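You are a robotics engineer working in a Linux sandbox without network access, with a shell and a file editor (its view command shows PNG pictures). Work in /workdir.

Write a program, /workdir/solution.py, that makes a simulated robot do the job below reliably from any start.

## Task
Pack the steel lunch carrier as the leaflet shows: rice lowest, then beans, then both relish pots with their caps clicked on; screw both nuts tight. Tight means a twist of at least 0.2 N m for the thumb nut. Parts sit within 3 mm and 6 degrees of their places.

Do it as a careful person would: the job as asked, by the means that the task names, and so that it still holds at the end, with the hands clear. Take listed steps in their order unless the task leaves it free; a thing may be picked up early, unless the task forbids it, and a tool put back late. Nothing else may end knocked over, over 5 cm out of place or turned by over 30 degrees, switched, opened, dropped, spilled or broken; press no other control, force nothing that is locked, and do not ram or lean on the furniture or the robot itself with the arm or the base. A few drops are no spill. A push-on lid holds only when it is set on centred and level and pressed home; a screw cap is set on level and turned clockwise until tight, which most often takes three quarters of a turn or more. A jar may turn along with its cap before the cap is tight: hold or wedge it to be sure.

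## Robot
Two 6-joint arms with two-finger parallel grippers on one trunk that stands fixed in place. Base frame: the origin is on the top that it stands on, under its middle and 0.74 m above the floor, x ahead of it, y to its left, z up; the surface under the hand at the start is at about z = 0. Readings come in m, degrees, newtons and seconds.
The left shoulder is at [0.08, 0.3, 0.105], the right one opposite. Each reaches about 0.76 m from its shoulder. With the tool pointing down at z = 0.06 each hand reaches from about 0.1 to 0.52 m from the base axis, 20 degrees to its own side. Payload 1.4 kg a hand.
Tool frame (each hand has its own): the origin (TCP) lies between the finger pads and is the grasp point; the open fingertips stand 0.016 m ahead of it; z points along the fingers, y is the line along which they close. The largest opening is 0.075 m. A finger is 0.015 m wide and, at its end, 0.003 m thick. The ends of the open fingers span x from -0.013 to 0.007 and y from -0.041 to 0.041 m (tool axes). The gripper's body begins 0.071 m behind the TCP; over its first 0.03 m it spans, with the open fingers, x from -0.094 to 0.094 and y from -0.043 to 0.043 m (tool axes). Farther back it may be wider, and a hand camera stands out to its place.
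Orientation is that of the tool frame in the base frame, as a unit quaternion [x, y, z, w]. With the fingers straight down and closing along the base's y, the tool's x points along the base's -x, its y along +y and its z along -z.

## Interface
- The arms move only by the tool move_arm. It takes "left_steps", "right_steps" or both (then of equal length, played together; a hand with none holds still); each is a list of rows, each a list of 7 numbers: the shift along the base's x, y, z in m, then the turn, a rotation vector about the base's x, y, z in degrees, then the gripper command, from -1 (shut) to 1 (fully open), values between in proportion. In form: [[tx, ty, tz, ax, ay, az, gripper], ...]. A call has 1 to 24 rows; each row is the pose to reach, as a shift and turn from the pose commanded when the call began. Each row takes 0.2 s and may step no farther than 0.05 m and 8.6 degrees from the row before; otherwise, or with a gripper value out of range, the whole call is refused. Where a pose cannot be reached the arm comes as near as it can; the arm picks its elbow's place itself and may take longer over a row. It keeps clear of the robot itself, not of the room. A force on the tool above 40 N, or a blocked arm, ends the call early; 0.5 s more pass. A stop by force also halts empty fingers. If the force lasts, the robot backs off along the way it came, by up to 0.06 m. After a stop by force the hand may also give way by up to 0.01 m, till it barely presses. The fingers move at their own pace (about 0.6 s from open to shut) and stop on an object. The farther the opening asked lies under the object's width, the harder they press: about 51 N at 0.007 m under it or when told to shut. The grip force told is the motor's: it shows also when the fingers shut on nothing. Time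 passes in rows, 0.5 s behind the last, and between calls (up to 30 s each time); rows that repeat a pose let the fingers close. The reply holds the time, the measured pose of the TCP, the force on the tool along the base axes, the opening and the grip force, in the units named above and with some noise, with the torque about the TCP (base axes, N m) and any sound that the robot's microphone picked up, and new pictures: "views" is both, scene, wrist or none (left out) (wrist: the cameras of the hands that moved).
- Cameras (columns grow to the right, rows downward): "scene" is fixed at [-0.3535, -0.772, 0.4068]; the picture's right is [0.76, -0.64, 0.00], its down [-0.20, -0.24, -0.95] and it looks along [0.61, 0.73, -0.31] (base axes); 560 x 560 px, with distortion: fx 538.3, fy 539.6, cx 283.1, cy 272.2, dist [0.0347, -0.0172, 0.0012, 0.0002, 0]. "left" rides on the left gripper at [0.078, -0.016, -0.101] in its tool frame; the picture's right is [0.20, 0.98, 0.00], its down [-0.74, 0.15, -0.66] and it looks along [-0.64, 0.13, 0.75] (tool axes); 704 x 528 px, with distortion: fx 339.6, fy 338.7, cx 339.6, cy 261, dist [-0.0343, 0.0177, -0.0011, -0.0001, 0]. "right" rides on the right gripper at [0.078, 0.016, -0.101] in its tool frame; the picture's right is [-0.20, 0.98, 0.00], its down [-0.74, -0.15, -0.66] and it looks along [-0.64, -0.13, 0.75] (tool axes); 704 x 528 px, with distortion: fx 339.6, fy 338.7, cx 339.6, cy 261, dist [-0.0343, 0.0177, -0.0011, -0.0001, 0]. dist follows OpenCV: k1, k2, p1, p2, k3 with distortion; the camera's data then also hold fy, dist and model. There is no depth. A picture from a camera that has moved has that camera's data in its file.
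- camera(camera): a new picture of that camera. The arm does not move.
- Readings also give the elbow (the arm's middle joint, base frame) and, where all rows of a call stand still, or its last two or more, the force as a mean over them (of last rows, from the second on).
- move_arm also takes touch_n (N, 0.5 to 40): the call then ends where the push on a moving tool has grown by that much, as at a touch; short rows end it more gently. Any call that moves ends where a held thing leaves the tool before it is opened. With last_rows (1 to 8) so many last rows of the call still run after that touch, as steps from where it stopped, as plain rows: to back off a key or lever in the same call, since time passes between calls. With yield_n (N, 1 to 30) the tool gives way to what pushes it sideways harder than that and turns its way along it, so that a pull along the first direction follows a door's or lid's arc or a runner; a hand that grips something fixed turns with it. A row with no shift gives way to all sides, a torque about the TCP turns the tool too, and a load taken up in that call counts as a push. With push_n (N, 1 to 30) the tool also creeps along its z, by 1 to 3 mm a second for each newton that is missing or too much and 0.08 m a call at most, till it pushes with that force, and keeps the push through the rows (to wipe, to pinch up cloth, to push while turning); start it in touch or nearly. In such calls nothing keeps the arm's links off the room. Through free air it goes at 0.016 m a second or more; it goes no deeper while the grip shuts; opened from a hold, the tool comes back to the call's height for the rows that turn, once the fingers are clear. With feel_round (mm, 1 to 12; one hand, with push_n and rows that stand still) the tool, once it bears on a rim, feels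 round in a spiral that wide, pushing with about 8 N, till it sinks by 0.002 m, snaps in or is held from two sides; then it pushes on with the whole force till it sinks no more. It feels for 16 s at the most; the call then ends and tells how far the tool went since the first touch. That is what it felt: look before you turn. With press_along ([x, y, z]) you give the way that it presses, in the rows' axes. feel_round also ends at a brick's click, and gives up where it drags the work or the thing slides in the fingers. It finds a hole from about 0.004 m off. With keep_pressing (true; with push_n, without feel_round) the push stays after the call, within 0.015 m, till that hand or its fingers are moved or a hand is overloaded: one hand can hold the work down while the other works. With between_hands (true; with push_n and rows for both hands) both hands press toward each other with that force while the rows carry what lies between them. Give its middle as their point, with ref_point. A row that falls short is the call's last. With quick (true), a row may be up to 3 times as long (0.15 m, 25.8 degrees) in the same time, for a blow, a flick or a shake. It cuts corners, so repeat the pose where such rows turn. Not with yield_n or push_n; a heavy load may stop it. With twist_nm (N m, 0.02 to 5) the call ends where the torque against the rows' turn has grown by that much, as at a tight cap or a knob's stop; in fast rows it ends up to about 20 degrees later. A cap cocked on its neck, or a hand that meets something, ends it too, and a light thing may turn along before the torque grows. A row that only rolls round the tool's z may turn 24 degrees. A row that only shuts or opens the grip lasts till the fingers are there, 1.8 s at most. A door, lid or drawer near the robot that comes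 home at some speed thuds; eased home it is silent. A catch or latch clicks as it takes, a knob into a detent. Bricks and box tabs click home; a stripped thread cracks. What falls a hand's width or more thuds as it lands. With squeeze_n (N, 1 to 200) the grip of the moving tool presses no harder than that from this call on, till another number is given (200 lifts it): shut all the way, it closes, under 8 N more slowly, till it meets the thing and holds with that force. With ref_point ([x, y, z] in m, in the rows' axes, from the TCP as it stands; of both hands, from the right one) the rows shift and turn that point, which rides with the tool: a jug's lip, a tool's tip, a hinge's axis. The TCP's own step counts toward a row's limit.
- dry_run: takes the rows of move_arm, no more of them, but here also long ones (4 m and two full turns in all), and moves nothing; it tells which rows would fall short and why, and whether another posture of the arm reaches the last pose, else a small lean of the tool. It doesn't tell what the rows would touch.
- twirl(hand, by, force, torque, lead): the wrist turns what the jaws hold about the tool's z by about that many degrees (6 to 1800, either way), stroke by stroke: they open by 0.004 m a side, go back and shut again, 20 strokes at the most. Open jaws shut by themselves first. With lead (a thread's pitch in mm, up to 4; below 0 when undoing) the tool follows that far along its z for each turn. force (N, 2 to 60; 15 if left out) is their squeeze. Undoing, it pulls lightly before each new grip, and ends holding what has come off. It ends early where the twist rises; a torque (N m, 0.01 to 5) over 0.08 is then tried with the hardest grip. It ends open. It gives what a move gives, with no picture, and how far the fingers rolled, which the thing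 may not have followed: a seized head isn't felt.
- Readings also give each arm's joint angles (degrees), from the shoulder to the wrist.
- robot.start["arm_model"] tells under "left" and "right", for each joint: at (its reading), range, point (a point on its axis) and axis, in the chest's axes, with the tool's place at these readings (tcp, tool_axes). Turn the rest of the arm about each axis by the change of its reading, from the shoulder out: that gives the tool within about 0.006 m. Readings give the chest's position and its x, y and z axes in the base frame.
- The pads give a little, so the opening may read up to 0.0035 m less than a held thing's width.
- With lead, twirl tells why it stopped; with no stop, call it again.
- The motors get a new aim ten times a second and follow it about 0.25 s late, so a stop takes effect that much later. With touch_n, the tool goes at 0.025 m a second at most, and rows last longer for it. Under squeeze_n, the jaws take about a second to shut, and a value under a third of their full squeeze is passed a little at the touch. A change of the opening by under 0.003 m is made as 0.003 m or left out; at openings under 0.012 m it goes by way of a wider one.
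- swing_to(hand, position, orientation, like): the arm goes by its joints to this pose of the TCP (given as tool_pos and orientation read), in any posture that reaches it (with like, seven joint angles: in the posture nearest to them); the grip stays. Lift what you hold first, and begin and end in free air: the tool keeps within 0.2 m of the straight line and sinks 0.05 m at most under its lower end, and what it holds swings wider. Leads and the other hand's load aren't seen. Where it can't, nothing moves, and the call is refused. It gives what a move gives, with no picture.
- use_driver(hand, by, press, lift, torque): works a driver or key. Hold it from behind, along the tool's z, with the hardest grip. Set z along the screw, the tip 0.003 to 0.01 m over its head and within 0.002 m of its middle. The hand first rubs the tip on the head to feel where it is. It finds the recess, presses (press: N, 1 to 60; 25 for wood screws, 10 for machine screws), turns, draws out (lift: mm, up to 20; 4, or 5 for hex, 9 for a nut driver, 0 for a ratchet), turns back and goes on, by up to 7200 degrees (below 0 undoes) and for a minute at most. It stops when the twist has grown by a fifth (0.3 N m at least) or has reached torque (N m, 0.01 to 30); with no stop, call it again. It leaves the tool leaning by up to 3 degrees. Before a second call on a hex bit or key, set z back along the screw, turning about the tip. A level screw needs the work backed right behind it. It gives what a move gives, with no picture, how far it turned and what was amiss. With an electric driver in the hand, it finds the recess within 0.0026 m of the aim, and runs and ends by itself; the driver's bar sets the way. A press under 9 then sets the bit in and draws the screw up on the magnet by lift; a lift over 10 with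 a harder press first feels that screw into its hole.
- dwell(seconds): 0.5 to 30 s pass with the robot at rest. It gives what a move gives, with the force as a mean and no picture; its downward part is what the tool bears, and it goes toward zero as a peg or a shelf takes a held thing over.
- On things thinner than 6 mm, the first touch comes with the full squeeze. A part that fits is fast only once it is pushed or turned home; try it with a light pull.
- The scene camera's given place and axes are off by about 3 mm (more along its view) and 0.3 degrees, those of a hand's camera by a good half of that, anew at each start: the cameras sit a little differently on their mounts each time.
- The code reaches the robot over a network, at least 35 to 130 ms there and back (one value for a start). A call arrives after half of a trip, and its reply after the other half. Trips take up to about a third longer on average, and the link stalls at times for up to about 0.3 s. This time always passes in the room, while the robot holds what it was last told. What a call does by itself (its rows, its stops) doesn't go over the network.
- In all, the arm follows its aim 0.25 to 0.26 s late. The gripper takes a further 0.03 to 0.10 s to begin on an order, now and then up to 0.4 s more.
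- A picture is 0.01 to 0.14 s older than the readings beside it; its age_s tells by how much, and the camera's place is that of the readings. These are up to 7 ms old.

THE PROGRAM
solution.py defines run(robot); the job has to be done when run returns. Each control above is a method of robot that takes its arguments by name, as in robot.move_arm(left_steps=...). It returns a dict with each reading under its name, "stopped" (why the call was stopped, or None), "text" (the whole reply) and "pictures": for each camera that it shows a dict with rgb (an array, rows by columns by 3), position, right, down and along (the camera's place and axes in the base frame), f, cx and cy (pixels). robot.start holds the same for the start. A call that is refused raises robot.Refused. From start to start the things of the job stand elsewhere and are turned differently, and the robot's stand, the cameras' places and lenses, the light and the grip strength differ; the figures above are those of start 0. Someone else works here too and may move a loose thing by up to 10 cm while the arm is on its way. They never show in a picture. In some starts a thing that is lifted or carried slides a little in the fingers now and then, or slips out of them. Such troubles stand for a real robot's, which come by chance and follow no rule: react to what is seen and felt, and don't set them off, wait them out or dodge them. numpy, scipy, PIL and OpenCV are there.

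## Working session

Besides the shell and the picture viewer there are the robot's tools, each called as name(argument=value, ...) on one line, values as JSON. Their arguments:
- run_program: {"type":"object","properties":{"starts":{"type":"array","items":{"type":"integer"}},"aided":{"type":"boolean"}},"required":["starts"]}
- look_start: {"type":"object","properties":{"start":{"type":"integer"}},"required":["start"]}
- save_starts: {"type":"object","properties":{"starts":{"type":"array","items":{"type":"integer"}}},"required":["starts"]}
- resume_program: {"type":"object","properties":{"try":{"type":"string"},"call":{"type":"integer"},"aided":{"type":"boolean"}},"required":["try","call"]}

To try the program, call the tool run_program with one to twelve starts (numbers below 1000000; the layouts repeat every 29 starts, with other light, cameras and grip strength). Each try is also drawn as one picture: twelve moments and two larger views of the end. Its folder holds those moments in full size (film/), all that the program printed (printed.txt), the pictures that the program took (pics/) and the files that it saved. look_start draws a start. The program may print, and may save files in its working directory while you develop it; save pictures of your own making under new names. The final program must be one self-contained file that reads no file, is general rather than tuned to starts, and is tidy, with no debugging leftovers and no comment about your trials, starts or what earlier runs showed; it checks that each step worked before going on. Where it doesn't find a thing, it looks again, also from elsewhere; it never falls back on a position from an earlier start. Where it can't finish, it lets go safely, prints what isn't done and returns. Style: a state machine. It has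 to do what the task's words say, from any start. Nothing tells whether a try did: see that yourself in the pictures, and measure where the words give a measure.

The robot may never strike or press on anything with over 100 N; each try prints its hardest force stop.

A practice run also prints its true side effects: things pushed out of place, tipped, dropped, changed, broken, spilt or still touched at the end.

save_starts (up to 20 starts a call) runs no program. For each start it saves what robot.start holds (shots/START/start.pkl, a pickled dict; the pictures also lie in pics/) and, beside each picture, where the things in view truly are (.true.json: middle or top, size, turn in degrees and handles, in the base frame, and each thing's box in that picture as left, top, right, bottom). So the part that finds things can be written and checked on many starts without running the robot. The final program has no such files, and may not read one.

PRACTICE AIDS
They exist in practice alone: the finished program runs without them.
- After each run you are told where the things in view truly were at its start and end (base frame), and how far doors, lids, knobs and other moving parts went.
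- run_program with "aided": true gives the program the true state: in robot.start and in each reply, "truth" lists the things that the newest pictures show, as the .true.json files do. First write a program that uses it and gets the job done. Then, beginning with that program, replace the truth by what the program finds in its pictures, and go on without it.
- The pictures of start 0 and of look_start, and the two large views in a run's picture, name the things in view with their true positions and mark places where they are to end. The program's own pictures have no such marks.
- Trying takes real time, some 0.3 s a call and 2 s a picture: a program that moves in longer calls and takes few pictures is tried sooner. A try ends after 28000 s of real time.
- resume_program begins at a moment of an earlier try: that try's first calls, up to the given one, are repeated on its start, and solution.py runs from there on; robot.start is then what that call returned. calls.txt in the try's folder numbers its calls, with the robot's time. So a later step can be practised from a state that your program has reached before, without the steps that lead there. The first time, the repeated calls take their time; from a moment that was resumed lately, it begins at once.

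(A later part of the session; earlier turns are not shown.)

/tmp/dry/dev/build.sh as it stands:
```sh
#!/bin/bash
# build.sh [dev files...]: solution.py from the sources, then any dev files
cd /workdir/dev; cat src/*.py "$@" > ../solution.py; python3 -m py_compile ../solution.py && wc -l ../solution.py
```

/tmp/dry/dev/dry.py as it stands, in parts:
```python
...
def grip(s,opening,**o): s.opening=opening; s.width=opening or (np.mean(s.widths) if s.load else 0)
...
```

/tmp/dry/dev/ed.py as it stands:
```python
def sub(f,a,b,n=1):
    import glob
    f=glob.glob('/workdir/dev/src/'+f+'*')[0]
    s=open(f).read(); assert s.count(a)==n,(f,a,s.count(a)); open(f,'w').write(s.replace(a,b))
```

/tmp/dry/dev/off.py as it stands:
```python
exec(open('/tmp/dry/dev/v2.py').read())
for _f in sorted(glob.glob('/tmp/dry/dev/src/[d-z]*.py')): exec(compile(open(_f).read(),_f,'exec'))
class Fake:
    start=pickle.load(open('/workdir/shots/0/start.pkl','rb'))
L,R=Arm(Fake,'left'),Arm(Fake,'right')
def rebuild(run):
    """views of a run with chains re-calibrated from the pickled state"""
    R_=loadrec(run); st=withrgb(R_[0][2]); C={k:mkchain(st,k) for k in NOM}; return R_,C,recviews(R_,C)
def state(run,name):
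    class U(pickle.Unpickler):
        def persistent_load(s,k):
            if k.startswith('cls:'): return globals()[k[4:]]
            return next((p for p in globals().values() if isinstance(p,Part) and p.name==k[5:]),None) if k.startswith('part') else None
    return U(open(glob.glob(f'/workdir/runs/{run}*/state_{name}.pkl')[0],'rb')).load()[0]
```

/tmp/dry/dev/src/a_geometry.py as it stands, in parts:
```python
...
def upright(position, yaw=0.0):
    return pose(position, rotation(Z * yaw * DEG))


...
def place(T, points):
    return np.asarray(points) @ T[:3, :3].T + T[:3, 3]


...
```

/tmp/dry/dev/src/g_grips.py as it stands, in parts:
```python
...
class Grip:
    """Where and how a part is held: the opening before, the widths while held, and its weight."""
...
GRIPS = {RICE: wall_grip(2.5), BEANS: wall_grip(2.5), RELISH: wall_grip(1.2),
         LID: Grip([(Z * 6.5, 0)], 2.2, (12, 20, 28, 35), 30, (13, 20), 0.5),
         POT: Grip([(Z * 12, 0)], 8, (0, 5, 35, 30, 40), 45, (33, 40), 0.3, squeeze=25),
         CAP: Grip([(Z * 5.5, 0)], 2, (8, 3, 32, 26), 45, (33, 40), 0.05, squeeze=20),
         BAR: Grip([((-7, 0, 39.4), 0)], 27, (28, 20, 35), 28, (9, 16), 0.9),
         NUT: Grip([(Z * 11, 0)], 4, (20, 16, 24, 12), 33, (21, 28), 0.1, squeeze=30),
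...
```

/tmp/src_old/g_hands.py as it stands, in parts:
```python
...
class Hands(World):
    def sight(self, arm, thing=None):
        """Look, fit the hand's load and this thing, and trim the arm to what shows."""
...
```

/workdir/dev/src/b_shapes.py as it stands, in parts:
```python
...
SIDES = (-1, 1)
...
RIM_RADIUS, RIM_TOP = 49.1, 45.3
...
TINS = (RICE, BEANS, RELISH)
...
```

```bash
cd /workdir/dev; cat src/d_arm.py; cat rec.py x10.py x11.py dry.py lg.sh sum.sh
```

```text
# ---------------------------------------------------------------- moving an arm

class Trouble(Exception):
    """A step did not work."""


class Lost(Trouble):
    """The step's thing is not where it was thought to be."""


class Strayed(Trouble):
    """A thing beside the step's thing is not where it was thought to be."""


class CarrierLost(Trouble):
    """The carrier is not where it was thought to be."""


class Stuck(Trouble):
    """The load does not go into its place."""


class Arm:
    """Moves a hand through true poses, making up for the joints' friction and give.

    The trim is what the last picture showed the calibration to be off by, there. The joints are
    springs, so the hand exerts a force (to bear a load or to press) by being aimed beside its pose.
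    """

    DRAG = vec(0.16, 0.22, 0.17, 0.21, 0.18, 0.17) * DEG
    PLAY = vec(0.12, 0, 0, 0, 0, 0) * DEG
    STIFFNESS = vec(80, 80, 80, 10, 10, 10) * 1000
    RAMP = 1.2 * DEG
    OPEN = 75.0
    BERTHS = (vec(12, 10, 52, 0), vec(6, 5, 30, 0), vec(2, 2, 5, 0))
    ELBOW_STOP = 154.0
    POST = np.array([(0, 0, z, 26) for z in range(0, 300, 20)])
    UPPER_ARM = np.array([(14, up, 48) for up in (3, 15, 28)] + [(5, up, 47) for up in range(45, 265, 20)])
    HAND_BALLS = np.array([(-37, 2, -127, 36), (70, 21, -115, 14), (57, 8, -129, 9)] + [
        (x, side * y, z, radius) for side in SIDES
        for x, y, z, radius in ((-3, 51, -70, 4), (-54, 36, -72, 18), (-81, 45, -83, 7), (-3, 30, -11, 1))])

    def __init__(self, robot, side):
        self.robot, self.side = robot, side
        self.chain = Chain(robot.start, side)
        self.q, self.heard = self.chain.at, ""
        self.read(robot.start)
        self.opening = self.OPEN
        self.sag, self.trim = np.zeros(6), np.eye(4)
        self.force, self.force_point = np.zeros(3), np.zeros(3)
        self.load, self.hold, self.widths = None, np.eye(4), (0, 0)
        self.take_stand()

    def read(self, reply):
        joints = vec(*reply[self.side + "_joint angles"])[self.chain.real] * DEG
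        exact = self.chain.solve(read_pose(reply, self.side), joints, true=False)
        self.motors = joints if exact is None else exact
        self.q = np.clip(self.q, self.motors - self.PLAY, self.motors + self.PLAY)
        self.width = reply[self.side + "_width"] * 1000
        self.twist = reply[self.side + "_torque"][2]
        self.heard += reply.get("heard", "")
        self.reply = reply

    def take_stand(self):
        self.command = self.chain.tool_pose(self.motors, true=False)
        self.aim, self.way, self.lean = self.q, np.zeros(6), np.zeros(6)

    @property
    def pose(self):
        return self.trim @ self.chain.tool_pose(self.q)

    def give(self, q):
        """How far the joints must be aimed beside q for the hand to exert its force."""
        T, axes, points = self.chain.forward(q)
        return self.force @ self.chain.jacobian(place(T, self.force_point), axes, points)[:3] / self.STIFFNESS

    def solve(self, T):
        """Joint angles for a pose, found from a posture that faces its wrist."""
        facing = heading(place(T, (-44, 0, -180)) - self.chain.foot)
        swing, roll = vec(facing, wrap(facing - heading(T[:3, 1]) + 90)) * np.sign(self.chain.axes[0, 2])
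        return self.chain.solve(T, vec(swing, 0, 80, 70, 90, roll) * DEG)

    def margin(self, *poses):
        return min(self.chain.margin(self.solve(T)) for T in poses)

    def leaned(self, T, margin=3.0):
        """The pose, with the fingers leaning outward as far as the joints need."""
        axis = unit(np.cross(T[:3, 3] - self.chain.foot, Z))
        leans = [nudged(T, np.r_[0, 0, 0, axis * lean * DEG]) for lean in range(0, 40, 2)]
        return next((lean for lean in leans if self.margin(lean) > margin), T)

    def eased(self, T):
        """The pose, as far outward as the robot's body needs."""
        outward = unit((T[:3, 3] - self.chain.foot) * vec(1, 1, 0))
        poses = [self.leaned(shifted(T, outward * out), 1) for out in range(0, 25, 6)]
        return next((pose_ for pose_ in poses if self.margin(pose_) > 1 and self.room(self.solve(pose_)) > 9), poses[0])

    @staticmethod
    def strides(twist, step):
        return int(max(norm(twist[:3]) / step, norm(twist[3:]) / (min(step, 24) / 4 * DEG))) + 1

    def plan(self, poses, q, step=30.0):
        """Joint angles along straight lines through the poses; None where one is out of reach."""
        path, start = [], self.chain.tool_pose(q)
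        for goal in (inverse(self.trim) @ T for T in poses):
            twist = between(start, goal)
            count = self.strides(twist, step)
            for i in range(1, count + 1):
                q = self.chain.solve(nudged(start, twist * i / count), q)
                if self.chain.margin(q) < 0.3:
                    return None
                path.append(q)
            start = goal
        return path

    def rows(self, commands):
        twists = [between(self.command, T) for T in commands]
        return {self.side + "_steps": [[*map(float, np.r_[twist[:3] / 1000, twist[3:] / DEG]), 2 * self.opening / self.OPEN - 1]
                                       for twist in twists]}

    def send(self, commands, **options):
        """Run rows; tells whether they all ran."""
        self.read(self.robot.move_arm(**self.rows(commands), **options))
        self.command = commands[-1]
        stopped = self.reply["stopped"] or next((key for key in self.reply if "out of reach" in key), "")
        if stopped:
            self.take_stand()
        if self.load and not self.opening and ("left the tool" in stopped or not self.widths[0] <= self.width <= self.widths[1]):
            raise Lost(f"the {self.load.part.name} is not in the fingers")
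        return not stopped

    def aimed(self, q):
        """The pose to command for these joint angles."""
        return self.chain.tool_pose(q + self.sag + self.lean + (self.DRAG + self.PLAY) * self.way, true=False)

    def play(self, path, touching=False, **options):
        """Play joint angles as rows; tells whether they all ran. In touch with something the sag is not learnt."""
        self.way, commands = self.way * touching, [self.command]
        for q in path:
            self.way = np.clip(self.way + (q - self.aim) / (0.1 * DEG), -1, 1)
            change = self.give(q) - self.lean
            self.aim, self.lean = q, self.lean + change / max(1, np.abs(change).max() / self.RAMP)
            twist = between(commands[-1], self.aimed(q))
            count = int(max(norm(twist[:3]) / 45, norm(twist[3:]) / (8 * DEG))) + 1
            commands += [nudged(commands[-1], twist * i / count) for i in range(1, count + 1)]
        if not all(self.send(commands[first:first + 24], **options) for first in range(1, len(commands), 24)):
            return False
        if not touching:
            self.learn_sag()
        return True

    def learn_sag(self):
        """Learn from the last miss. A large sag that takes no force means that the robot has cut rows short at a limit."""
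        if np.abs(self.sag).max() > DEG and norm(vec(*self.reply[self.side + "_contact_force"])) < 5:
            say('  rebase', self.sag / DEG)  #D
            self.sag = np.zeros(6)
            self.command = self.aimed(self.aim)
        error = self.aim - self.q
        self.sag = np.clip(self.sag + error * np.interp(np.abs(error) / DEG, (0.15, 0.6), (0.4, 0.9)), -2 * DEG, 2 * DEG)
        self.aim = self.q

    def move(self, *poses, step=30.0, touching=False, **options):
        """Go along straight lines; only a move in touch with something may be stopped, and tells whether it ran."""
        path = self.plan(poses, self.aim, step)
        if path is None:
            raise Trouble(f"the {self.side} arm cannot reach there")
        return self.follow(path + path[-1:], touching, **options)

    def follow(self, path, touching=False, **options):
        ran = self.play(path, touching, **options)
        if not (ran or touching):
            raise Trouble(f"the {self.side} arm was stopped on its way")
        return ran

    def miss(self, goal, points=((0, 0, 0),)):
        """How far these points of the tool are from where the goal has them."""
        return place(self.pose, points) - place(goal, points)

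    def settle(self, goal, within=0.7, points=((0, 0, 0),), tries=6):
        for _ in range(tries):
            if norm(self.miss(goal, points) * vec(1, 1, 0.6)).max() < within:
                break
            self.move(goal, step=15)

    def press(self, force, point):
        """Stay where the hand is, and exert this force at a point of the tool."""
        self.force, self.force_point = force, point
        rows = int(np.abs(self.give(self.q) - self.lean).max() / self.RAMP) + 3
        return self.play([self.q] * rows, touching=True)

    def relax(self):
        self.press(np.zeros(3), self.force_point)

    def grip(self, opening, **options):
        self.opening = opening
        self.send([self.command] * 2, **options)

    def look(self):
        self.read(self.robot.dwell(seconds=0.5))
        picture = self.robot.camera(camera=self.side)["pictures"][self.side]
        view = View(picture, self.chain, self.q, self.width).hide_hand()
        view.slack = between(view.pose, self.trim @ view.pose)
        view.update()
        return view

    def room(self, q):
        """The gap that the robot, going by its motors, reckons between the hand and its own body."""
        T, axes, joints = self.chain.forward(q, true=False)
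        balls = self.HAND_BALLS * vec(1, np.sign(self.chain.mount[1, 3]), 1, 1)
        up = unit(joints[2] - joints[1])
        upper_arm = joints[1] + self.UPPER_ARM[:, :2] @ np.array([np.cross(axes[1], up), up])
        body = np.vstack([np.c_[upper_arm, self.UPPER_ARM[:, 2]], np.r_[joints[0], 50], self.POST])
        gaps = norm(place(T, balls[:, :3])[:, None] - body[:, :3]) - balls[:, 3:] - body[:, 3]
        return min(gaps.min(), 2 * (self.ELBOW_STOP - q[2] / DEG))

    def allows(self, T, spare):
        """Whether the robot itself would take the hand down to this pose, and this much nearer to the arm's foot."""
        q = self.solve(T)
        if self.room(q) > 20:
            return True
        stops = [*np.linspace(self.q, self.solve(self.eased(raised(T, 30))), 5)[1:], q]
        way = [self.chain.tool_pose(stop, true=False) for stop in stops]
        way.append(shifted(way[-1], spare * unit(self.chain.foot - T[:3, 3])))
        return "fall short" not in self.robot.dry_run(**self.rows(way))["text"]

    def clearance(self, T, opening, obstacles, hold=None):
        """The least gap between the obstacles and the hand at pose T, with its load if that is held at hold."""
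        points = place(inverse(T), obstacles[:, :3])
        near = norm(points - vec(-10, 0, -50)) < 200
        bodies = [(points[near], planes) for planes in hand_hulls(round(opening), round(self.chain.mount[1, 3]))]
        if hold is not None:
            bodies.append((place(inverse(hold), points[near]), self.load.part.planes))
        return min(((inner @ planes[:, :3].T + planes[:, 3]).max(1) - obstacles[near, 3]).min(initial=50) for inner, planes in bodies)

    def gaps(self, T, q, obstacles):
        """How far the hand and its load keep from the obstacles, the robot's body, the board, and a tilt that spills."""
        lowest, tilt = place(T, box((-7, 7), (-40, 40), (15,)))[:, 2].min(), 0
        if self.load:
            lowest = min(lowest, place(T @ self.hold, self.load.part.beads[:, :3])[:, 2].min())
            tilt = tilt_of(T @ self.hold) * (1 if self.load.part in (POT, *TINS) else 0.4)
        clearance = self.clearance(T, max(self.width, self.opening), obstacles, self.hold if self.load else None)
        return vec(clearance, self.room(q), lowest - BOARD_TOP, 25 - tilt)

    def swing(self, first, last):
        """Joint angles evenly between two postures."""
        poses = [self.chain.tool_pose(q) for q in np.linspace(first, last, 6)]
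        count = max(self.strides(5 * between(a, b), 12) for a, b in zip(poses, poses[1:]))
        return list(np.linspace(first, last, count + 1))

    def exits(self, q, unwind, free):
        """The free ways from a posture up and outward that take this share out of the wrist's roll, each with its cost."""
        T, found = self.chain.tool_pose(q), [(0, [q])]
        outward, turn = unit((T[:3, 3] - self.chain.foot) * vec(1, 1, 0)), Z * unwind * q[5] * self.chain.axes[0, 2]
        for out, rise in itertools.product((0, 20, 45), (15, 30, 50, 80, 110, 140, 170, 200)):
            way = T[2, 3] + rise < 290 and self.plan([self.leaned(nudged(T, np.r_[Z * rise + outward * out, turn]))], q, 12)
            if way and all(map(free, way)):
                found.append((rise + out, [q] + way))
        return found

    def travel(self, goal, obstacles):
        """Go to a pose by the shortest free way: out of the present pose, round the arm's foot, and in to the goal."""
        self.trim = np.eye(4)
        last = self.solve(goal)
        if self.chain.margin(last) < 0.3:
            raise Trouble(f"the {self.side} arm cannot reach there")
        ends = [(T, self.gaps(T, q, obstacles)) for T, q in ((self.pose, self.q), (goal, last))]

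        def keeps(berth, q):
            T = self.chain.tool_pose(q)
            needed = [gaps - 2 + vec(0.3, 0.3, 1, 0.3) * max(0, norm((T - end)[:2, 3]) - 15) for end, gaps in ends]
            return (self.gaps(T, q, obstacles) >= np.min(needed + [berth], 0)).all()

        def ways(free):
            yield [self.q], [last]
            outs, backs = [], []
            for unwind in (0, 0.5):
                outs += self.exits(self.q, unwind, free)
                backs += self.exits(last, unwind, free)
                for (_, out), (_, back) in sorted(itertools.product(outs, backs), key=lambda pair: pair[0][0] + pair[1][0]):
                    yield out, back

        for berth in self.BERTHS:
            free = functools.partial(keeps, berth)
            for out, back in ways(free):
                across = self.swing(out[-1], back[-1])
                if all(free(q) for first in range(4) for q in across[first::4]):
                    say('  narrow', berth) if berth[0] < 10 else 0  #D
                    return self.follow([q for leg in (out, across, back[::-1]) for q in leg[:0:-2][::-1]] + [last])
        raise Trouble(f"the {self.side} arm has no free way there")


# ---- dev recorder
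import pickle, time, os, sys
np.set_printoptions(precision=2,suppress=True,linewidth=220)
D6=vec(1,1,1,1/DEG,1/DEG,1/DEG)
FH=open('log.txt','w')
def say(*a): print(*[round(float(x),2) if isinstance(x,(float,np.floating)) else x for x in a],file=FH,flush=True)
def strip(d):
    d=dict(d); d['pictures']={k:{a:b for a,b in p.items() if a!='rgb'} for k,p in d.get('pictures',{}).items()}; return d
class Rec:
    def __init__(s,robot):
        s.r=robot; s.start=robot.start; s.Refused=robot.Refused; s.n=0; s.f=open('rec.pkl','wb'); pickle.dump(('start',{},strip(robot.start)),s.f); s.t0=time.time(); s.truth={}; s.last=robot.start; s.note(robot.start)
    def note(s,d):
        if d.get('truth'): s.truth=d['truth']
    def __getattr__(s,name):
        if name.startswith('__'): raise AttributeError(name)
        def call(**kw):
            s.n+=1
            d=getattr(s.r,name)(**kw); pickle.dump((name,kw,strip(d)),s.f); s.f.flush(); s.note(d); s.last=d
            extra={k:v for k,v in d.items() if k not in ('text','pictures','truth','time_s','stopped','taken') and 'joints allow' not in k and not k.startswith(('left_','right_','chest'))}
            if extra or d.get('stopped'): say('  #',s.n,name,d.get('stopped') or extra)
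            return d
        return call
def cal(a): return a.side,a.chain.calibration[:6]/DEG,a.chain.calibration[6:9]
import copyreg, io
class _P(pickle.Pickler):
    def persistent_id(s,o):
        if isinstance(o,Rec): return 'robot'
        if isinstance(o,Part): return 'part:'+o.name
        if isinstance(o,np.ndarray) and o.ndim>=2 and o.shape[0]==528: return 'none'
        if isinstance(o,type) and o.__name__ in globals() and globals()[o.__name__] is o and o.__module__==Rec.__module__: return 'cls:'+o.__name__
def dump(obj,r,name):
    with open(f'state_{name}.pkl','wb') as f: _P(f).dump((obj,r.n))
    say('== state',name,'at call',r.n)
def load(r,run,name):
    import glob
    class U(pickle.Unpickler):
        def persistent_load(s,k):
            if k=='robot': return r
            if k=='none': return None
            if k.startswith('cls:'): return globals()[k[4:]]
            return next((p for p in globals().values() if isinstance(p,Part) and p.name==k[5:]),None)
    obj,r.n=U(open(glob.glob(f'/workdir/runs/{run}*/state_{name}.pkl')[0],'rb')).load(); return obj
def drawn(v,things,name,sc=1.5):
    im=cv2.resize((255*np.clip(v.image[:,:,::-1]*.8,0,1)**.75).astype(np.uint8),None,fx=sc,fy=sc,interpolation=cv2.INTER_CUBIC)
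    for t in things:
        P,off,n,w=v.measure(t.outline,t.pose,3)
        for u,o,ww in zip(v.project(P),off,w): cv2.circle(im,tuple(((u+.5)*sc*16-8).astype(int)),16,(0,255,0) if ww>.5 and abs(o)<.7 else (0,255,255) if ww>.3 and abs(o)<1.5 else (255,0,255),-1,cv2.LINE_AA,4)
    cv2.imwrite(name+'.jpg',im[::-1,::-1].copy(),[1,92])
def force(a): return vec(*a.reply[a.side+'_contact_force'])
def tru(r,name): return [(t['centre'],t['yaw'],t['tilt'],t['foot_top_z']) for t in r.truth if name in t['name']]
def checkpoint(W): dump(W,W.arm.robot,'s%d'%sum(s.done for s in W.steps)); say('clock',time.time()-W.robot.t0,'cpu',time.process_time(),'sim',W.robot.last.get('time_s'))
def chance(view,thing):
    def sup(T):
        _,o,_,w=view.measure(thing.outline,T,3); return (w*(abs(o)<1)).sum()/max(len(o),1),len(o)
    a,n=sup(thing.pose); return 'n=%d on=%.2f off=%.2f'%(n,a,np.mean([sup(shifted(thing.pose,d))[0] for d in ((6,0,0),(-6,0,0),(0,6,0),(0,-6,0))]))
KEYS={'lid':'lid','relish pot':'relish pot','cap':'cap','thumb nut':'nut','carrying bar':'bar','spoon':'spoon','fork':'fork'}
def truth(W,thing):
    tr=W.arm.robot.truth; fr=[t for t in tr if 'frame' in t['name']]
    if fr: W.__dict__['_fr']=upright(vec(*fr[0]['centre'][:2],0)*1000,fr[0]['yaw'])@pose((0,-14.1,0))
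    if '_fr' not in W.__dict__: return ''
    rel=place(inverse(W.frame.pose),thing.at); k=KEYS.get(thing.part.name,thing.part.name)
    c=[(place(inverse(W._fr),vec(*t['centre'][:2],t['foot_top_z'][0])*1000),t) for t in tr if t['name'].endswith(k) or k in t['name'] and k!='relish pot']
    if not c: return ''
    p,t=min(c,key=lambda x:norm(x[0]-rel)); return 'TRUE',p.round(1),round(wrap(t['yaw']-yaw_of(W._fr),thing.part.period or 360)),t['tilt']
def revive(r,run,name):
    W=load(r,run,name); W.robot=r; W.__dict__.setdefault('shift',np.zeros(3))
    for a in (W.left,W.right): a.__dict__.setdefault('heard',''); a.__dict__.setdefault('widths',(0,0))
    for t in W.things: t.outline=t.part.outline; t.__dict__.setdefault('pivot',np.eye(4))
    W.__dict__.setdefault('idle_twists',[]); W.__dict__.setdefault('strays',[])
    F=W.frame.pose; G=tidy_pose(F[:3,3],F[:3,:3])
    for t in W.packed: T=G@np.linalg.inv(F)@t.pose; t.pose=tidy_pose(T[:3,3],T[:3,:3])
    new=leaflet(); old={b.name:b for b in W.steps}
    for a in new:
        if a.name in old: a.thing,a.done=old[a.name].thing,old[a.name].done
    W.steps=new; return W
def run(robot):
    r=Rec(robot); W=revive(r,'029','s11')
    W.run(W.next_step)
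def run(robot):
    r=Rec(robot); W=Packer(r)
    W.run(W.survey_all)
# kinematics-only run of the state machine on saved layouts
exec(open('/workdir/dev/off.py').read())
LOG=[]
def say(*a): LOG.append(a); VERB and print(*a)
VERB=os.environ.get('V'); drawn=checkpoint=lambda *a:None; force=chance=truth=lambda *a:''
NAMES={'rice tin':RICE,'bean tin':BEANS,'relish tin':RELISH,'dished tin lid':LID,'relish pot':POT,'relish pot cap':CAP,'thumb nut':NUT,'carrying bar':BAR,'red lunch spoon':SPOON,'blue lunch fork':FORK}
class FR:
    n=0
    class Refused(Exception): pass
def play(s,path,touching=False,**o):
    for q in path:
        if s.room(q)<-3: say('BODY',s.room(q)); s.reply={'stopped':None}; return False
        s.q=s.aim=q
    s.robot.n+=1; s.robot.rows+=len(path); s.twist=.5 if o.get('twist_nm',0)>.3 else 0; s.heard+='snap'; return True
def grip(s,opening,**o): s.opening=opening; s.width=opening or (np.mean(s.widths) if s.load else 0)
Arm.play=play; Arm.grip=grip; Arm.allows=lambda s,T,k:s.room(s.solve(T))>k-3
find_mount=lambda v:None; View=lambda *a:None; fit_alone=lambda *a:1
class P(Packer):
    def close_look(s,arm): arm.load and setattr(arm.load,'pose',arm.pose@arm.hold)
    def see_loose(s,*a): pass
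    def see_carrier(s,arm,b): s.close_look(arm)
    def see_packed(s): s.step.thing.pose=s.seat; return True
    def find_carrier(s,arm): pass
def layout(n):
    T=[]
    for f in sorted(glob.glob(f'/workdir/shots/{n}/**/*.true.json',recursive=True)):
        d=json.load(open(f))
        for t in (d if isinstance(d,list) else d.get('things',d.get('truth'))):
            if not any(u['name']==t['name'] and norm(vec(*u['centre'])-t['centre'])<.005 for u in T): T.append(t)
    return T
def world(n,st,rng):
    r=FR(); r.start=st; r.rows=0; W=P(r); dx=-rng.uniform(-3,14)*X
    for a in (W.left,W.right): a.chain.calibration[3:6]=rng.uniform(-1,1,3)*vec(7,2.5,3)*DEG
    T=layout(n)
    for t in T:
        c=vec(*t['centre'])*1000+dx
        if t['name'] in NAMES: W.things.append(Thing(NAMES[t['name']],upright((*c[:2],8),t['yaw'])))
        if 'frame' in t['name']: W.frame=Thing(FRAME,upright((*c[:2],0),t['yaw'])@pose((0,-14.1,0)))
    # complete the tray from its pattern
    bar=next(t for t in W.things if t.part is BAR)
    for part,xs in ((POT,((-45,-130),(23,-130))),(CAP,((-45,-62),(23,-62))),(NUT,((130,-130),(130,-62)))):
        for x,y in xs:
            B=upright(bar.at,wrap(yaw_of(bar.pose)+90,180)-90)@pose((x,y,0))
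            if not any(t.part is part and norm(t.at-B[:3,3])<15 for t in W.things): W.things.append(Thing(part,B))
    for a in (W.left,W.right): W.floors[a]=cv2.convexHull(np.array([t.at[:2] for t in W.things if t.at[1]*a.chain.foot[1]>0],np.float32))
    assert len(W.things)==15,(n,[t.part.name for t in W.things])
    W.things.append(W.frame); W.packed.append(W.frame); W.rest(W.left); W.go(W.right,W.right.leaned(hand_pose(*W.FRAME_VIEWS['right'][1]))); return W
if 'LIB' not in globals():
    import io,contextlib
    S=dict(shots()); seed=int(os.environ.get('SEED',0))
    for n in map(int,sys.argv[1:]):
        if n not in S: continue
        LOG.clear(); t0=time.time(); W=world(n,S[n],np.random.default_rng(n+100*seed)); out=io.StringIO()
        with contextlib.redirect_stdout(sys.stdout if VERB else out): W.run(W.next_step)
        g=[(round(float(a[2]),1),a[1]) for a in LOG if a[0]=='  grasp' and a[2]<4]; c=[round(float(a[1]),1) for a in LOG if a[0]=='  carry' and a[1]<3 and a[1]!=0]
        from collections import Counter
        print(n,W.frame.at[:2].round(),round(yaw_of(W.frame.pose)),'%ds'%(time.time()-t0),'narrow',[int(a[1][0]) for a in LOG if a[0]=='  narrow'],'aside',sum(a[0]=='  spot' for a in LOG),'arc',[a[1][0]-a[1][1] for a in LOG if a[0]=='  run down'],g,c,{k[:70]:v for k,v in Counter(out.getvalue().split('\n')).items() if k and 'is packed' not in k},flush=True)
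#!/bin/bash
# lg.sh run-glob from-regex [lines] [cols]
awk -v p="$2" '$0~p{f=1} f' /workdir/runs/$1/log.txt | grep -vE "^ *(twist|stroke) " | sed 's/  */ /g; s/\[ /[/g; s/np.float64//g; s/array//g; s/-0\. /0 /g; s/ n=[0-9]* on=.*//' | cut -c1-${4:-170} | head -${3:-60}
#!/bin/bash
# sum.sh run-prefix : a line for each try
cd /workdir/runs
for d in $1*; do echo "$d $(grep -c TROUBLE $d/log.txt) troubles; rebase $(grep -c rebase $d/log.txt); $(grep END $d/log.txt | cut -c1-60) $(grep TROUBLE $d/log.txt | sed 's/TROUBLE //' | cut -c1-70 | head -14 | tr '\n' ';')"; done
```

```bash
cd /workdir/dev; cat > e_.py <<'EOF'
from ed import sub
sub('g_','''def wall_grip(weight):
    spots = [(place(upright((0, 0, 41), side * turn), -side * Y * RIM_RADIUS), side * turn)
             for turn in (12, -12, 24) for side in (1, -1)]
    return Grip(spots, 36, (28, 34, 40), 18, (0.6, 6), weight)
''','''def wall_spots(turns_, sides):
    """Places on a tin's rim, to the right (1) or left (-1) of its ears' line, turned this far round it."""
    return [(place(upright((0, 0, 41), side * turn), -side * Y * RIM_RADIUS), side * turn) for turn in turns_ for side in sides]


def wall_grip(weight):
    """Held by its right wall, a tin leaves the frame in the camera's sight."""
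    return Grip(wall_spots((12, -12, 24), (1,)), 36, (28, 34, 37), 18, (0.6, 6), weight)
''')
sub('g_','''    hands = GRIPS[part].hands((0, -12, -17, -22, -27))
''','''    grip = replace(GRIPS[part], spots=wall_spots((12, -12, 45, -45), SIDES)) if part in TINS else GRIPS[part]
    hands = grip.hands((0, -12, -17, -22, -27))
''')
sub('a_','from dataclasses import dataclass','from dataclasses import dataclass, replace')
EOF
python3 e_.py; ./build.sh rec.py x11.py; cat off.py | head -50; sed -i 's/LOG.clear(); t0=time.time(); W=world(n,S\[n\],np.random.default_rng(n+100\*seed)); out=io.StringIO()/LOG.clear(); t0=time.time(); W=world(n,S[n],np.random.default_rng(n+100*seed)); out=io.StringIO(); W.steps=W.steps[:int(os.environ.get("STEPS",99))]/' dry.py; ls /workdir/shots
```

```text
1975 ../solution.py
exec(open('/workdir/dev/v2.py').read())
for _f in sorted(glob.glob('/workdir/dev/src/[d-z]*.py')): exec(compile(open(_f).read(),_f,'exec'))
class Fake:
    start=pickle.load(open('/workdir/shots/0/start.pkl','rb'))
L,R=Arm(Fake,'left'),Arm(Fake,'right')
def rebuild(run):
    """views of a run with chains re-calibrated from the pickled state"""
    R_=loadrec(run); st=withrgb(R_[0][2]); C={k:mkchain(st,k) for k in NOM}; return R_,C,recviews(R_,C)
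def state(run,name):
    class U(pickle.Unpickler):
        def persistent_load(s,k):
            if k.startswith('cls:'): return globals()[k[4:]]
            return next((p for p in globals().values() if isinstance(p,Part) and p.name==k[5:]),None) if k.startswith('part') else None
    return U(open(glob.glob(f'/workdir/runs/{run}*/state_{name}.pkl')[0],'rb')).load()[0]
0
1
10
11
12
13
14
15
17
18
19
2
20
21
22
23
24
25
26
27
28
3
4
5
6
7
8
9
```

```bash
cd /workdir/dev; export OMP_NUM_THREADS=1 OPENBLAS_NUM_THREADS=1; (STEPS=5 timeout 560 python3 dry.py 0 1 2 3 4 5 6 7 8 9 10 11 12 13 > /tmp/d1.txt 2>&1 &) ; STEPS=5 timeout 560 python3 dry.py 14 15 17 18 19 20 21 22 23 24 25 26 27 28 > /tmp/d2.txt 2>&1; sleep 20; cat /tmp/d1.txt /tmp/d2.txt | cut -c1-260
```

```text
0 [191. -81.] -82 11s narrow [] aside 0 arc [] [] [] {}
1 [213. -73.] -89 10s narrow [] aside 0 arc [] [] [] {}
2 [200. -75.] -98 10s narrow [] aside 0 arc [] [] [] {}
3 [184. -67.] -105 10s narrow [] aside 0 arc [] [] [] {}
4 [170. -78.] -88 10s narrow [] aside 0 arc [] [] [] {}
5 [227. -81.] -94 12s narrow [] aside 0 arc [] [] [] {}
6 [191. -82.] -88 10s narrow [] aside 0 arc [] [] [] {}
7 [239. -82.] -95 12s narrow [] aside 0 arc [] [] [] {}
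8 [210. -79.] -91 10s narrow [] aside 0 arc [] [] [] {}
9 [234. -83.] -91 11s narrow [] aside 0 arc [] [] [] {}
10 [255. -76.] -77 10s narrow [] aside 0 arc [] [] [] {}
11 [199. -76.] -95 10s narrow [] aside 0 arc [] [] [] {}
12 [199. -79.] -89 10s narrow [] aside 0 arc [] [] [] {}
13 [167. -87.] -89 9s narrow [] aside 0 arc [] [] [] {}
14 [243. -79.] -80 10s narrow [] aside 0 arc [] [] [] {}
15 [200. -77.] -93 10s narrow [] aside 0 arc [] [] [] {}
17 [183. -82.] -95 10s narrow [] aside 0 arc [] [(4.0, 'relish tin')] [] {}
18 [249. -73.] -85 11s narrow [] aside 0 arc [] [] [] {}
19 [220. -74.] -88 10s narrow [] aside 0 arc [] [] [] {}
20 [253. -86.] -91 11s narrow [] aside 0 arc [] [] [] {}
21 [234. -82.] -95 11s narrow [] aside 0 arc [] [] [] {}
22 [250. -76.] -86 12s narrow [] aside 0 arc [] [] [] {}
23 [195. -83.] -94 10s narrow [] aside 0 arc [] [] [] {}
24 [229. -73.] -92 10s narrow [] aside 0 arc [] [] [] {}
25 [229. -80.] -97 11s narrow [] aside 0 arc [] [] [] {}
26 [205. -83.] -84 10s narrow [] aside 0 arc [] [] [] {}
27 [221. -73.] -90 10s narrow [] aside 0 arc [] [] [] {}
28 [188. -84.] -89 10s narrow [] aside 0 arc [] [] [] {}
```

```bash
cd /workdir/dev; cat cut4.py; cat v2.py | head -80; ls /workdir/runs | tail -12; ./lg.sh '038_start8' '===== rice' 50
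```

```text
exec(open('/workdir/dev/off.py').read())
import re
say=lambda *a,**k:None; drawn=say; chance=say
def variant(r,sw): return (shaft((0, 0, 3), (0, 0, 44), 4.8, ANY, 10), ring(r-sw, sw, ANY, 24, NEAR, swell=sw))
for run in sys.argv[1:]:
    R_=loadrec(run); log=open(sorted(glob.glob(f'/workdir/runs/{run}*'))[0]+'/log.txt').read()
    for part,st in ((SPOON,'s17'),(FORK,'s18')):
        W=state(run,st); arm=W.right
        for t in W.things: t.outline=t.part.outline
        sec=log.split('===== '+part.name)[1].split('=====')[0]
        n0=int(re.search(r'> start_over (\d+)',sec)[1]); m=re.search(r'pitch ([\d.-]+)',sec); pitch=float(m[1])
        sh=vec(*map(float,re.search(r'shut \S+ \S+ \[(.*)\]',sec)[1].split()))
        nc=int(re.search(r'> carry (\d+)',sec)[1]); nl=int(re.search(r'> line_up (\d+)',sec)[1])
        keep=[(k,kw,r if i in(nc,nl) else dict(r,pictures={})) for i,(k,kw,r) in enumerate(R_)]
        V={v.n:v for v in recviews(keep,{'right':arm.chain})}
        hand=GRIPS[part].hands((pitch,))[0]; out=[]
        v=V[nc]; d=-sh[:3]@v.tool[:3,:3]; hold=pose(d*vec(1,0,1))@inverse(hand)
        for r,sw in ((4.8,3.4),(4.8,1),(4.8,0)):
          o=[]
          for v in (V[nc],V[nl]):
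            t=Thing(part,v.tool@hold); t.outline=join(part.outline,*variant(r,sw)); t.expect(t.pose,leeway(.5,.7,1.,.3),place(inverse(hold),(0,0,5)))
            q=fit_alone(v,t,Hands.NEARING); fw=unit(np.cross(v.tool[:3,1],Z)); e=t.at-t.expected[:3,3]; o+=[e@fw,e@v.tool[:3,1],e[2]]
          out.append(np.round(o,1))
        v=V[nl]; v.blockers=W.packed; v.spread=Hands.CLOSE; c=W.carrier(leeway(.7,.05,.03,.2)); adjust([(v,c)],Hands.NEARING)
        side=-1 if part is SPOON else 1
        s=Thing(Part('s',join(drum(8.06,5.1,SOCKET_TOP,RED if side<0 else BLUE,32),ring(5.16,SOCKET_TOP,-BRIGHT,28))),c.pose@pose((side*SOCKET_X,SOCKET_Y,0)),leeway(2,.2,.03,.1))
        q=fit_alone(v,s,(4,3,2,2))
        print(run[-3:],part.name[:2],*out,'sock',round(q,2),place(inverse(c.pose),s.at),flush=True)
# offline: load the sources, plus drawing helpers
import pickle,os,sys,glob,json,time
for _f in ('a_geometry','b_shapes','c_vision'): exec(compile(open(f'/workdir/dev/src/{_f}.py').read(),_f,'exec'))
np.set_printoptions(precision=2,suppress=True,linewidth=220)
NOM={'left':pose((77.7,-16.1,-101.1),rotation(vec(-34.35,-27.95,74.71)*DEG)),'right':pose((77.6,16.1,-101.0),rotation(vec(-29.51,-36.23,96.83)*DEG))}
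def mkview(d,side,chain,hide=True):
    q=chain.solve(read_pose(d,side),np.array(d[side+'_joint angles'])[chain.real]*DEG,False)
    v=View(d['pictures'][side],chain,q,d[side+'_width']*1000); v.rgb=d['pictures'][side]['rgb']; v.d=d
    return v.hide_hand() if hide else v
def draw(v,things,sc=2,crop=None,reach=3,mask=False,gamma=.7):
    im=(255*np.clip(v.image[:,:,::-1]*.8,0,1)**gamma).astype(np.uint8)
    if mask: im[v.clear==0]=im[v.clear==0]*[1,.7,.7]
    im=cv2.resize(im,None,fx=sc,fy=sc,interpolation=cv2.INTER_CUBIC); U=[]
    for t in things:
        P,off,n,w=v.measure(t.outline,t.pose,reach); uv=v.project(P); U.append(uv)
        for u,o,ww in zip(uv,off,w):
            cv2.circle(im,tuple(((u+.5)*sc*16-8).astype(int)),18,(0,255,0) if ww>.5 and abs(o)<.7 else (0,255,255) if ww>.3 and abs(o)<1.5 else (255,0,255),-1,cv2.LINE_AA,4)
    if crop and len(np.vstack(U)):
        c=(np.median(np.vstack(U),0)*sc).astype(int); im=cv2.getRectSubPix(im,(crop,crop),(float(c[0]),float(c[1])))
    return im[::-1,::-1].copy()
def sheet(ims,cols,out='/tmp/m.png',labels=None):
    H=max(i.shape[0] for i in ims);W=max(i.shape[1] for i in ims)
    ims=[cv2.copyMakeBorder(i,0,H-i.shape[0],0,W-i.shape[1],0) for i in ims]
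    for i,l in zip(ims,labels if labels is not None else []): cv2.putText(i,str(l),(4,16),0,.55,(0,255,255),1,cv2.LINE_AA)
    while len(ims)%cols: ims.append(np.zeros_like(ims[0]))
    cv2.imwrite(out,np.vstack([np.hstack(ims[i:i+cols]) for i in range(0,len(ims),cols)]))
def shots():
    for s in sorted(map(int,os.listdir('/workdir/shots'))):
        f=f'/workdir/shots/{s}/start.pkl'
        if os.path.exists(f): yield s,pickle.load(open(f,'rb'))
def fit_params(G,keys,items,reach=2.5,damp=1.,free=None):
    """items: list of (view,thing,builder(G,view)->outline). One Gauss-Newton step on shape parameters, things' twists marginalised."""
    K=len(keys); th=list(dict.fromkeys(t for _,t,_ in items)); N=K+6*len(th)
    H=np.diag(np.concatenate([np.full(K,damp)]+[t.spread**-2. for t in th])); g=np.zeros(N); R=[]
    for v,t,b in items:
        t.outline=b(G,v); off,w,J=edge_terms(v,t,reach)
        if not len(off): continue
        _,uv,n,seen=v.trace(t.outline,t.pose)
        Jk=np.stack([((v.trace(b({**G,k:G[k]+.01},v),t.pose)[1]-uv)*n).sum(1)[seen]/.01 for k in keys],1)
        Jf=np.c_[Jk,J[:,:6]]; ix=np.r_[np.arange(K),K+6*th.index(t)+np.arange(6)]; w=w/(1+(off/(reach/3))**2)**2
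        H[np.ix_(ix,ix)]+=(Jf.T*w)@Jf; g[ix]+=(Jf.T*w)@off; R.append(off[w>0])
    x=np.linalg.solve(H,g)
    for i,k in enumerate(keys): G[k]+=x[i]
    for i,t in enumerate(th): t.pose=nudged(t.pose,x[K+6*i:K+6*i+6])
    for v,t,b in items: t.outline=b(G,v)
    return np.median(abs(np.concatenate(R)))
def showG(G,keys=None): print({k:round(float(G[k]),2) for k in (keys or G)})
def mkchain(st,side):
    c=Chain(st,side); m0=c.mount; find_mount(mkview(st,side,c,False)); return c
def joint(G,keys,items,chains,reaches,expected,damp=.3):
    views=list(dict.fromkeys(v for v,_,_ in items)); things=list(dict.fromkeys(t for _,t,_ in items))
    owners=views+things+list(chains)+['G']; spreads=[VIEW_SLACK]*len(views)+[t.spread for t in things]+[c.SPREAD for c in chains]+[np.full(len(keys),1/damp)]
    ends=np.cumsum([len(s) for s in spreads]); slots={o:np.arange(e-len(s),e) for o,s,e in zip(owners,spreads,ends)}; st=np.concatenate(spreads)**-2.
    for reach in reaches:
        strain=np.concatenate([v.slack for v in views]+[between(expected.setdefault(t,t.pose),t.pose) for t in things]+[c.calibration for c in chains]+[np.zeros(len(keys))])
        var={}
        for b in set(b for _,_,b in items):
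            o=b(G); var[b]=(o,[(i,p) for i,p in ((i,b({**G,k:G[k]+.01})) for i,k in enumerate(keys)) if p.shape==o.shape and abs(p-o).max()>0])
        terms=[]
        for v,t,b in items:
            t.outline=var[b][0]; off,w,J=edge_terms(v,t,reach)
            if not len(off): continue
            P_,uv,n,seen=v.trace(t.outline,t.pose); seen&=v.unblocked(P_); Jk=np.zeros((len(off),len(keys)))
            for i,p in var[b][1]: Jk[:,i]=((v.trace(p,t.pose)[1]-uv)*n).sum(1)[seen]/.01
            ix=np.r_[slots[t],slots[v]]
            if v.chain in chains: J=np.c_[J,J[:,6:]@v.chain.camera_jacobian(v.q)]; ix=np.r_[ix,slots[v.chain]]
            terms.append((off,w,np.c_[J,Jk],np.r_[ix,slots['G']]))
        x=np.zeros(len(strain))
        for sc in reach*vec(1,.5,.25,.2):
            H,g=np.diag(st),-st*strain
            for off,w,J,ix in terms:
                W=J.T*w/(1+((off-J@x[ix])/sc)**2)**2; H[np.ix_(ix,ix)]+=W@J; g[ix]+=W@off
            x=np.linalg.solve(H,g)
        for c in chains: c.calibration=c.calibration+x[slots[c]]
        for t in things: t.pose=nudged(t.pose,x[slots[t]])
        for v in views: v.slack=v.slack+x[slots[v]]; v.update()
        for i,k in enumerate(keys): G[k]+=x[slots['G']][i]
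    for v,t,b in items: t.outline=b(G)
    return np.median(abs(np.concatenate([o[w>0] for o,w,_,_ in terms])))
D6=vec(1,1,1,1/DEG,1/DEG,1/DEG)
037_start2
037_start21
037_start24
037_start28
037_start4
037_start5
038_start11
038_start13
038_start15
038_start21
038_start6
038_start8
===== rice tin
> start_over 32
> choose 33
 suited [(5.5, 34), (5.5, 34), (5.5, 40), (5.5, 40), (5.5, 40)]
 # 34 dry_run {'every row is in reach': ''}
 grasp rice tin 7.01 [216.49 305.89 7.96] pitch 40.0 yaw -24.89
> pick 34
 loose 0.55 [-2.67 2.6 -0.01 -0.01 0 -0.75] [0.67 -0.65 1.17 0.86 -0.19 0.01]
 nb lid 0.7 0.65
 nb bean tin 0.23 0.35
 nb relish tin 0.2 0.34
 shut 1.8 55.7 [1.23 0.59 0.78 0.04 -0.34 -0.01]
 load [0.53, 0.55] 2 [-3.86 4.12 0.09 2.48 1.4 -0.71] 1.6
> carry 42
 carry 8.75
 load [0.67, 0.64] 2 [0.14 0.69 0.18 0.82 0.27 -0.51] 1.6
 carrier 0.41 9 [0.21 -0.11 0.02] [-0.97 0.49 0 0.16 0.31 -0.14]
 carrier 0.29 9 [1.15 -0.52 1.29] [-0.16 0.07 0 0.02 0.04 -0.02]
 base [0.03 -0.01 0. 0. 0. 0.01]
> line_up 46
 load [0.75, 0.71] 2 [0.03 0.02 -0.05 0.05 -0.01 -0.58] 1.6
 carrier 0.39 8 [0.03 -0.02 0. ] [-0.16 0.07 0 0.02 0.05 -0.02]
 carrier 0.26 9 [0.19 -0.04 0.22] [-0.03 0.01 0 0. 0.01 0 ]
 base [0.02 -0.01 0. 0. 0. 0.01]
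 set [0.2 0.33 -0.19 0.35 0.32 -0.49]
> lower 57
 down 123.0 [0.41 -0.45 1.31 0.06 -0.43 1.44] [2.2 -1. -1.8]
 down 103.0 [-0.6 -1.19 0.26 -1.04 -1.17 0.19] [2.3 -1.5 -1.1]
 down 8 [-0.44 -1.72 2.03 -0.68 -1.71 2.53] [0.1 -0.3 -0.9]
 down 0 [-1.33 -2.13 0.97 -1.78 -2.11 1.54] [0.2 -0.1 -0.8]
> release 61
> inspect 64
 carrier 0.57 139 [0.08 0.03 0.02] [-0.39 -0.12 -0.7 -0.16 0.01 -0.07]
 carrier 0.44 139 [0.55 0.06 0.1 ] [-0.08 -0.01 -0.68 -0.16 -0.01 -0.01]
 base [0 0 0. 0. 0 0.01]
 PLACED rice tin [0.72, 0.57, 0.27] [-0.98 -1.89 -0.34 -1.1 -0.54 -0.03] ('TRUE', ([1.3, -0.9, 6. ]), -11, 0)
> next_step 66
== state s1 at call 66
clock 159.75 cpu 50.07 sim None
===== lid of the rice tin
> start_over 66
> choose 66
 suited [(5.5, 12), (5.5, 20), (5.5, 28), (5.5, 35)]
 grasp lid 8.99 [376.18 433.1 8. ] pitch 12.0 yaw 23.77
> pick 66
 loose 0.91 [-0.06 0.43 0. 0. 0. -0.03] [0.01 -0.11 -0.22 -0.09 0. -0.01]
 nb lid 0.22 0.0
 shut 16.5 55.0 [-0.56 -0.22 -0.94 0. -0.31 0.11]
 load [0.9, 0.84] 2 [0.26 0.08 -0.13 -0.15 0.27 -0.01] 16.5
> carry 75
```

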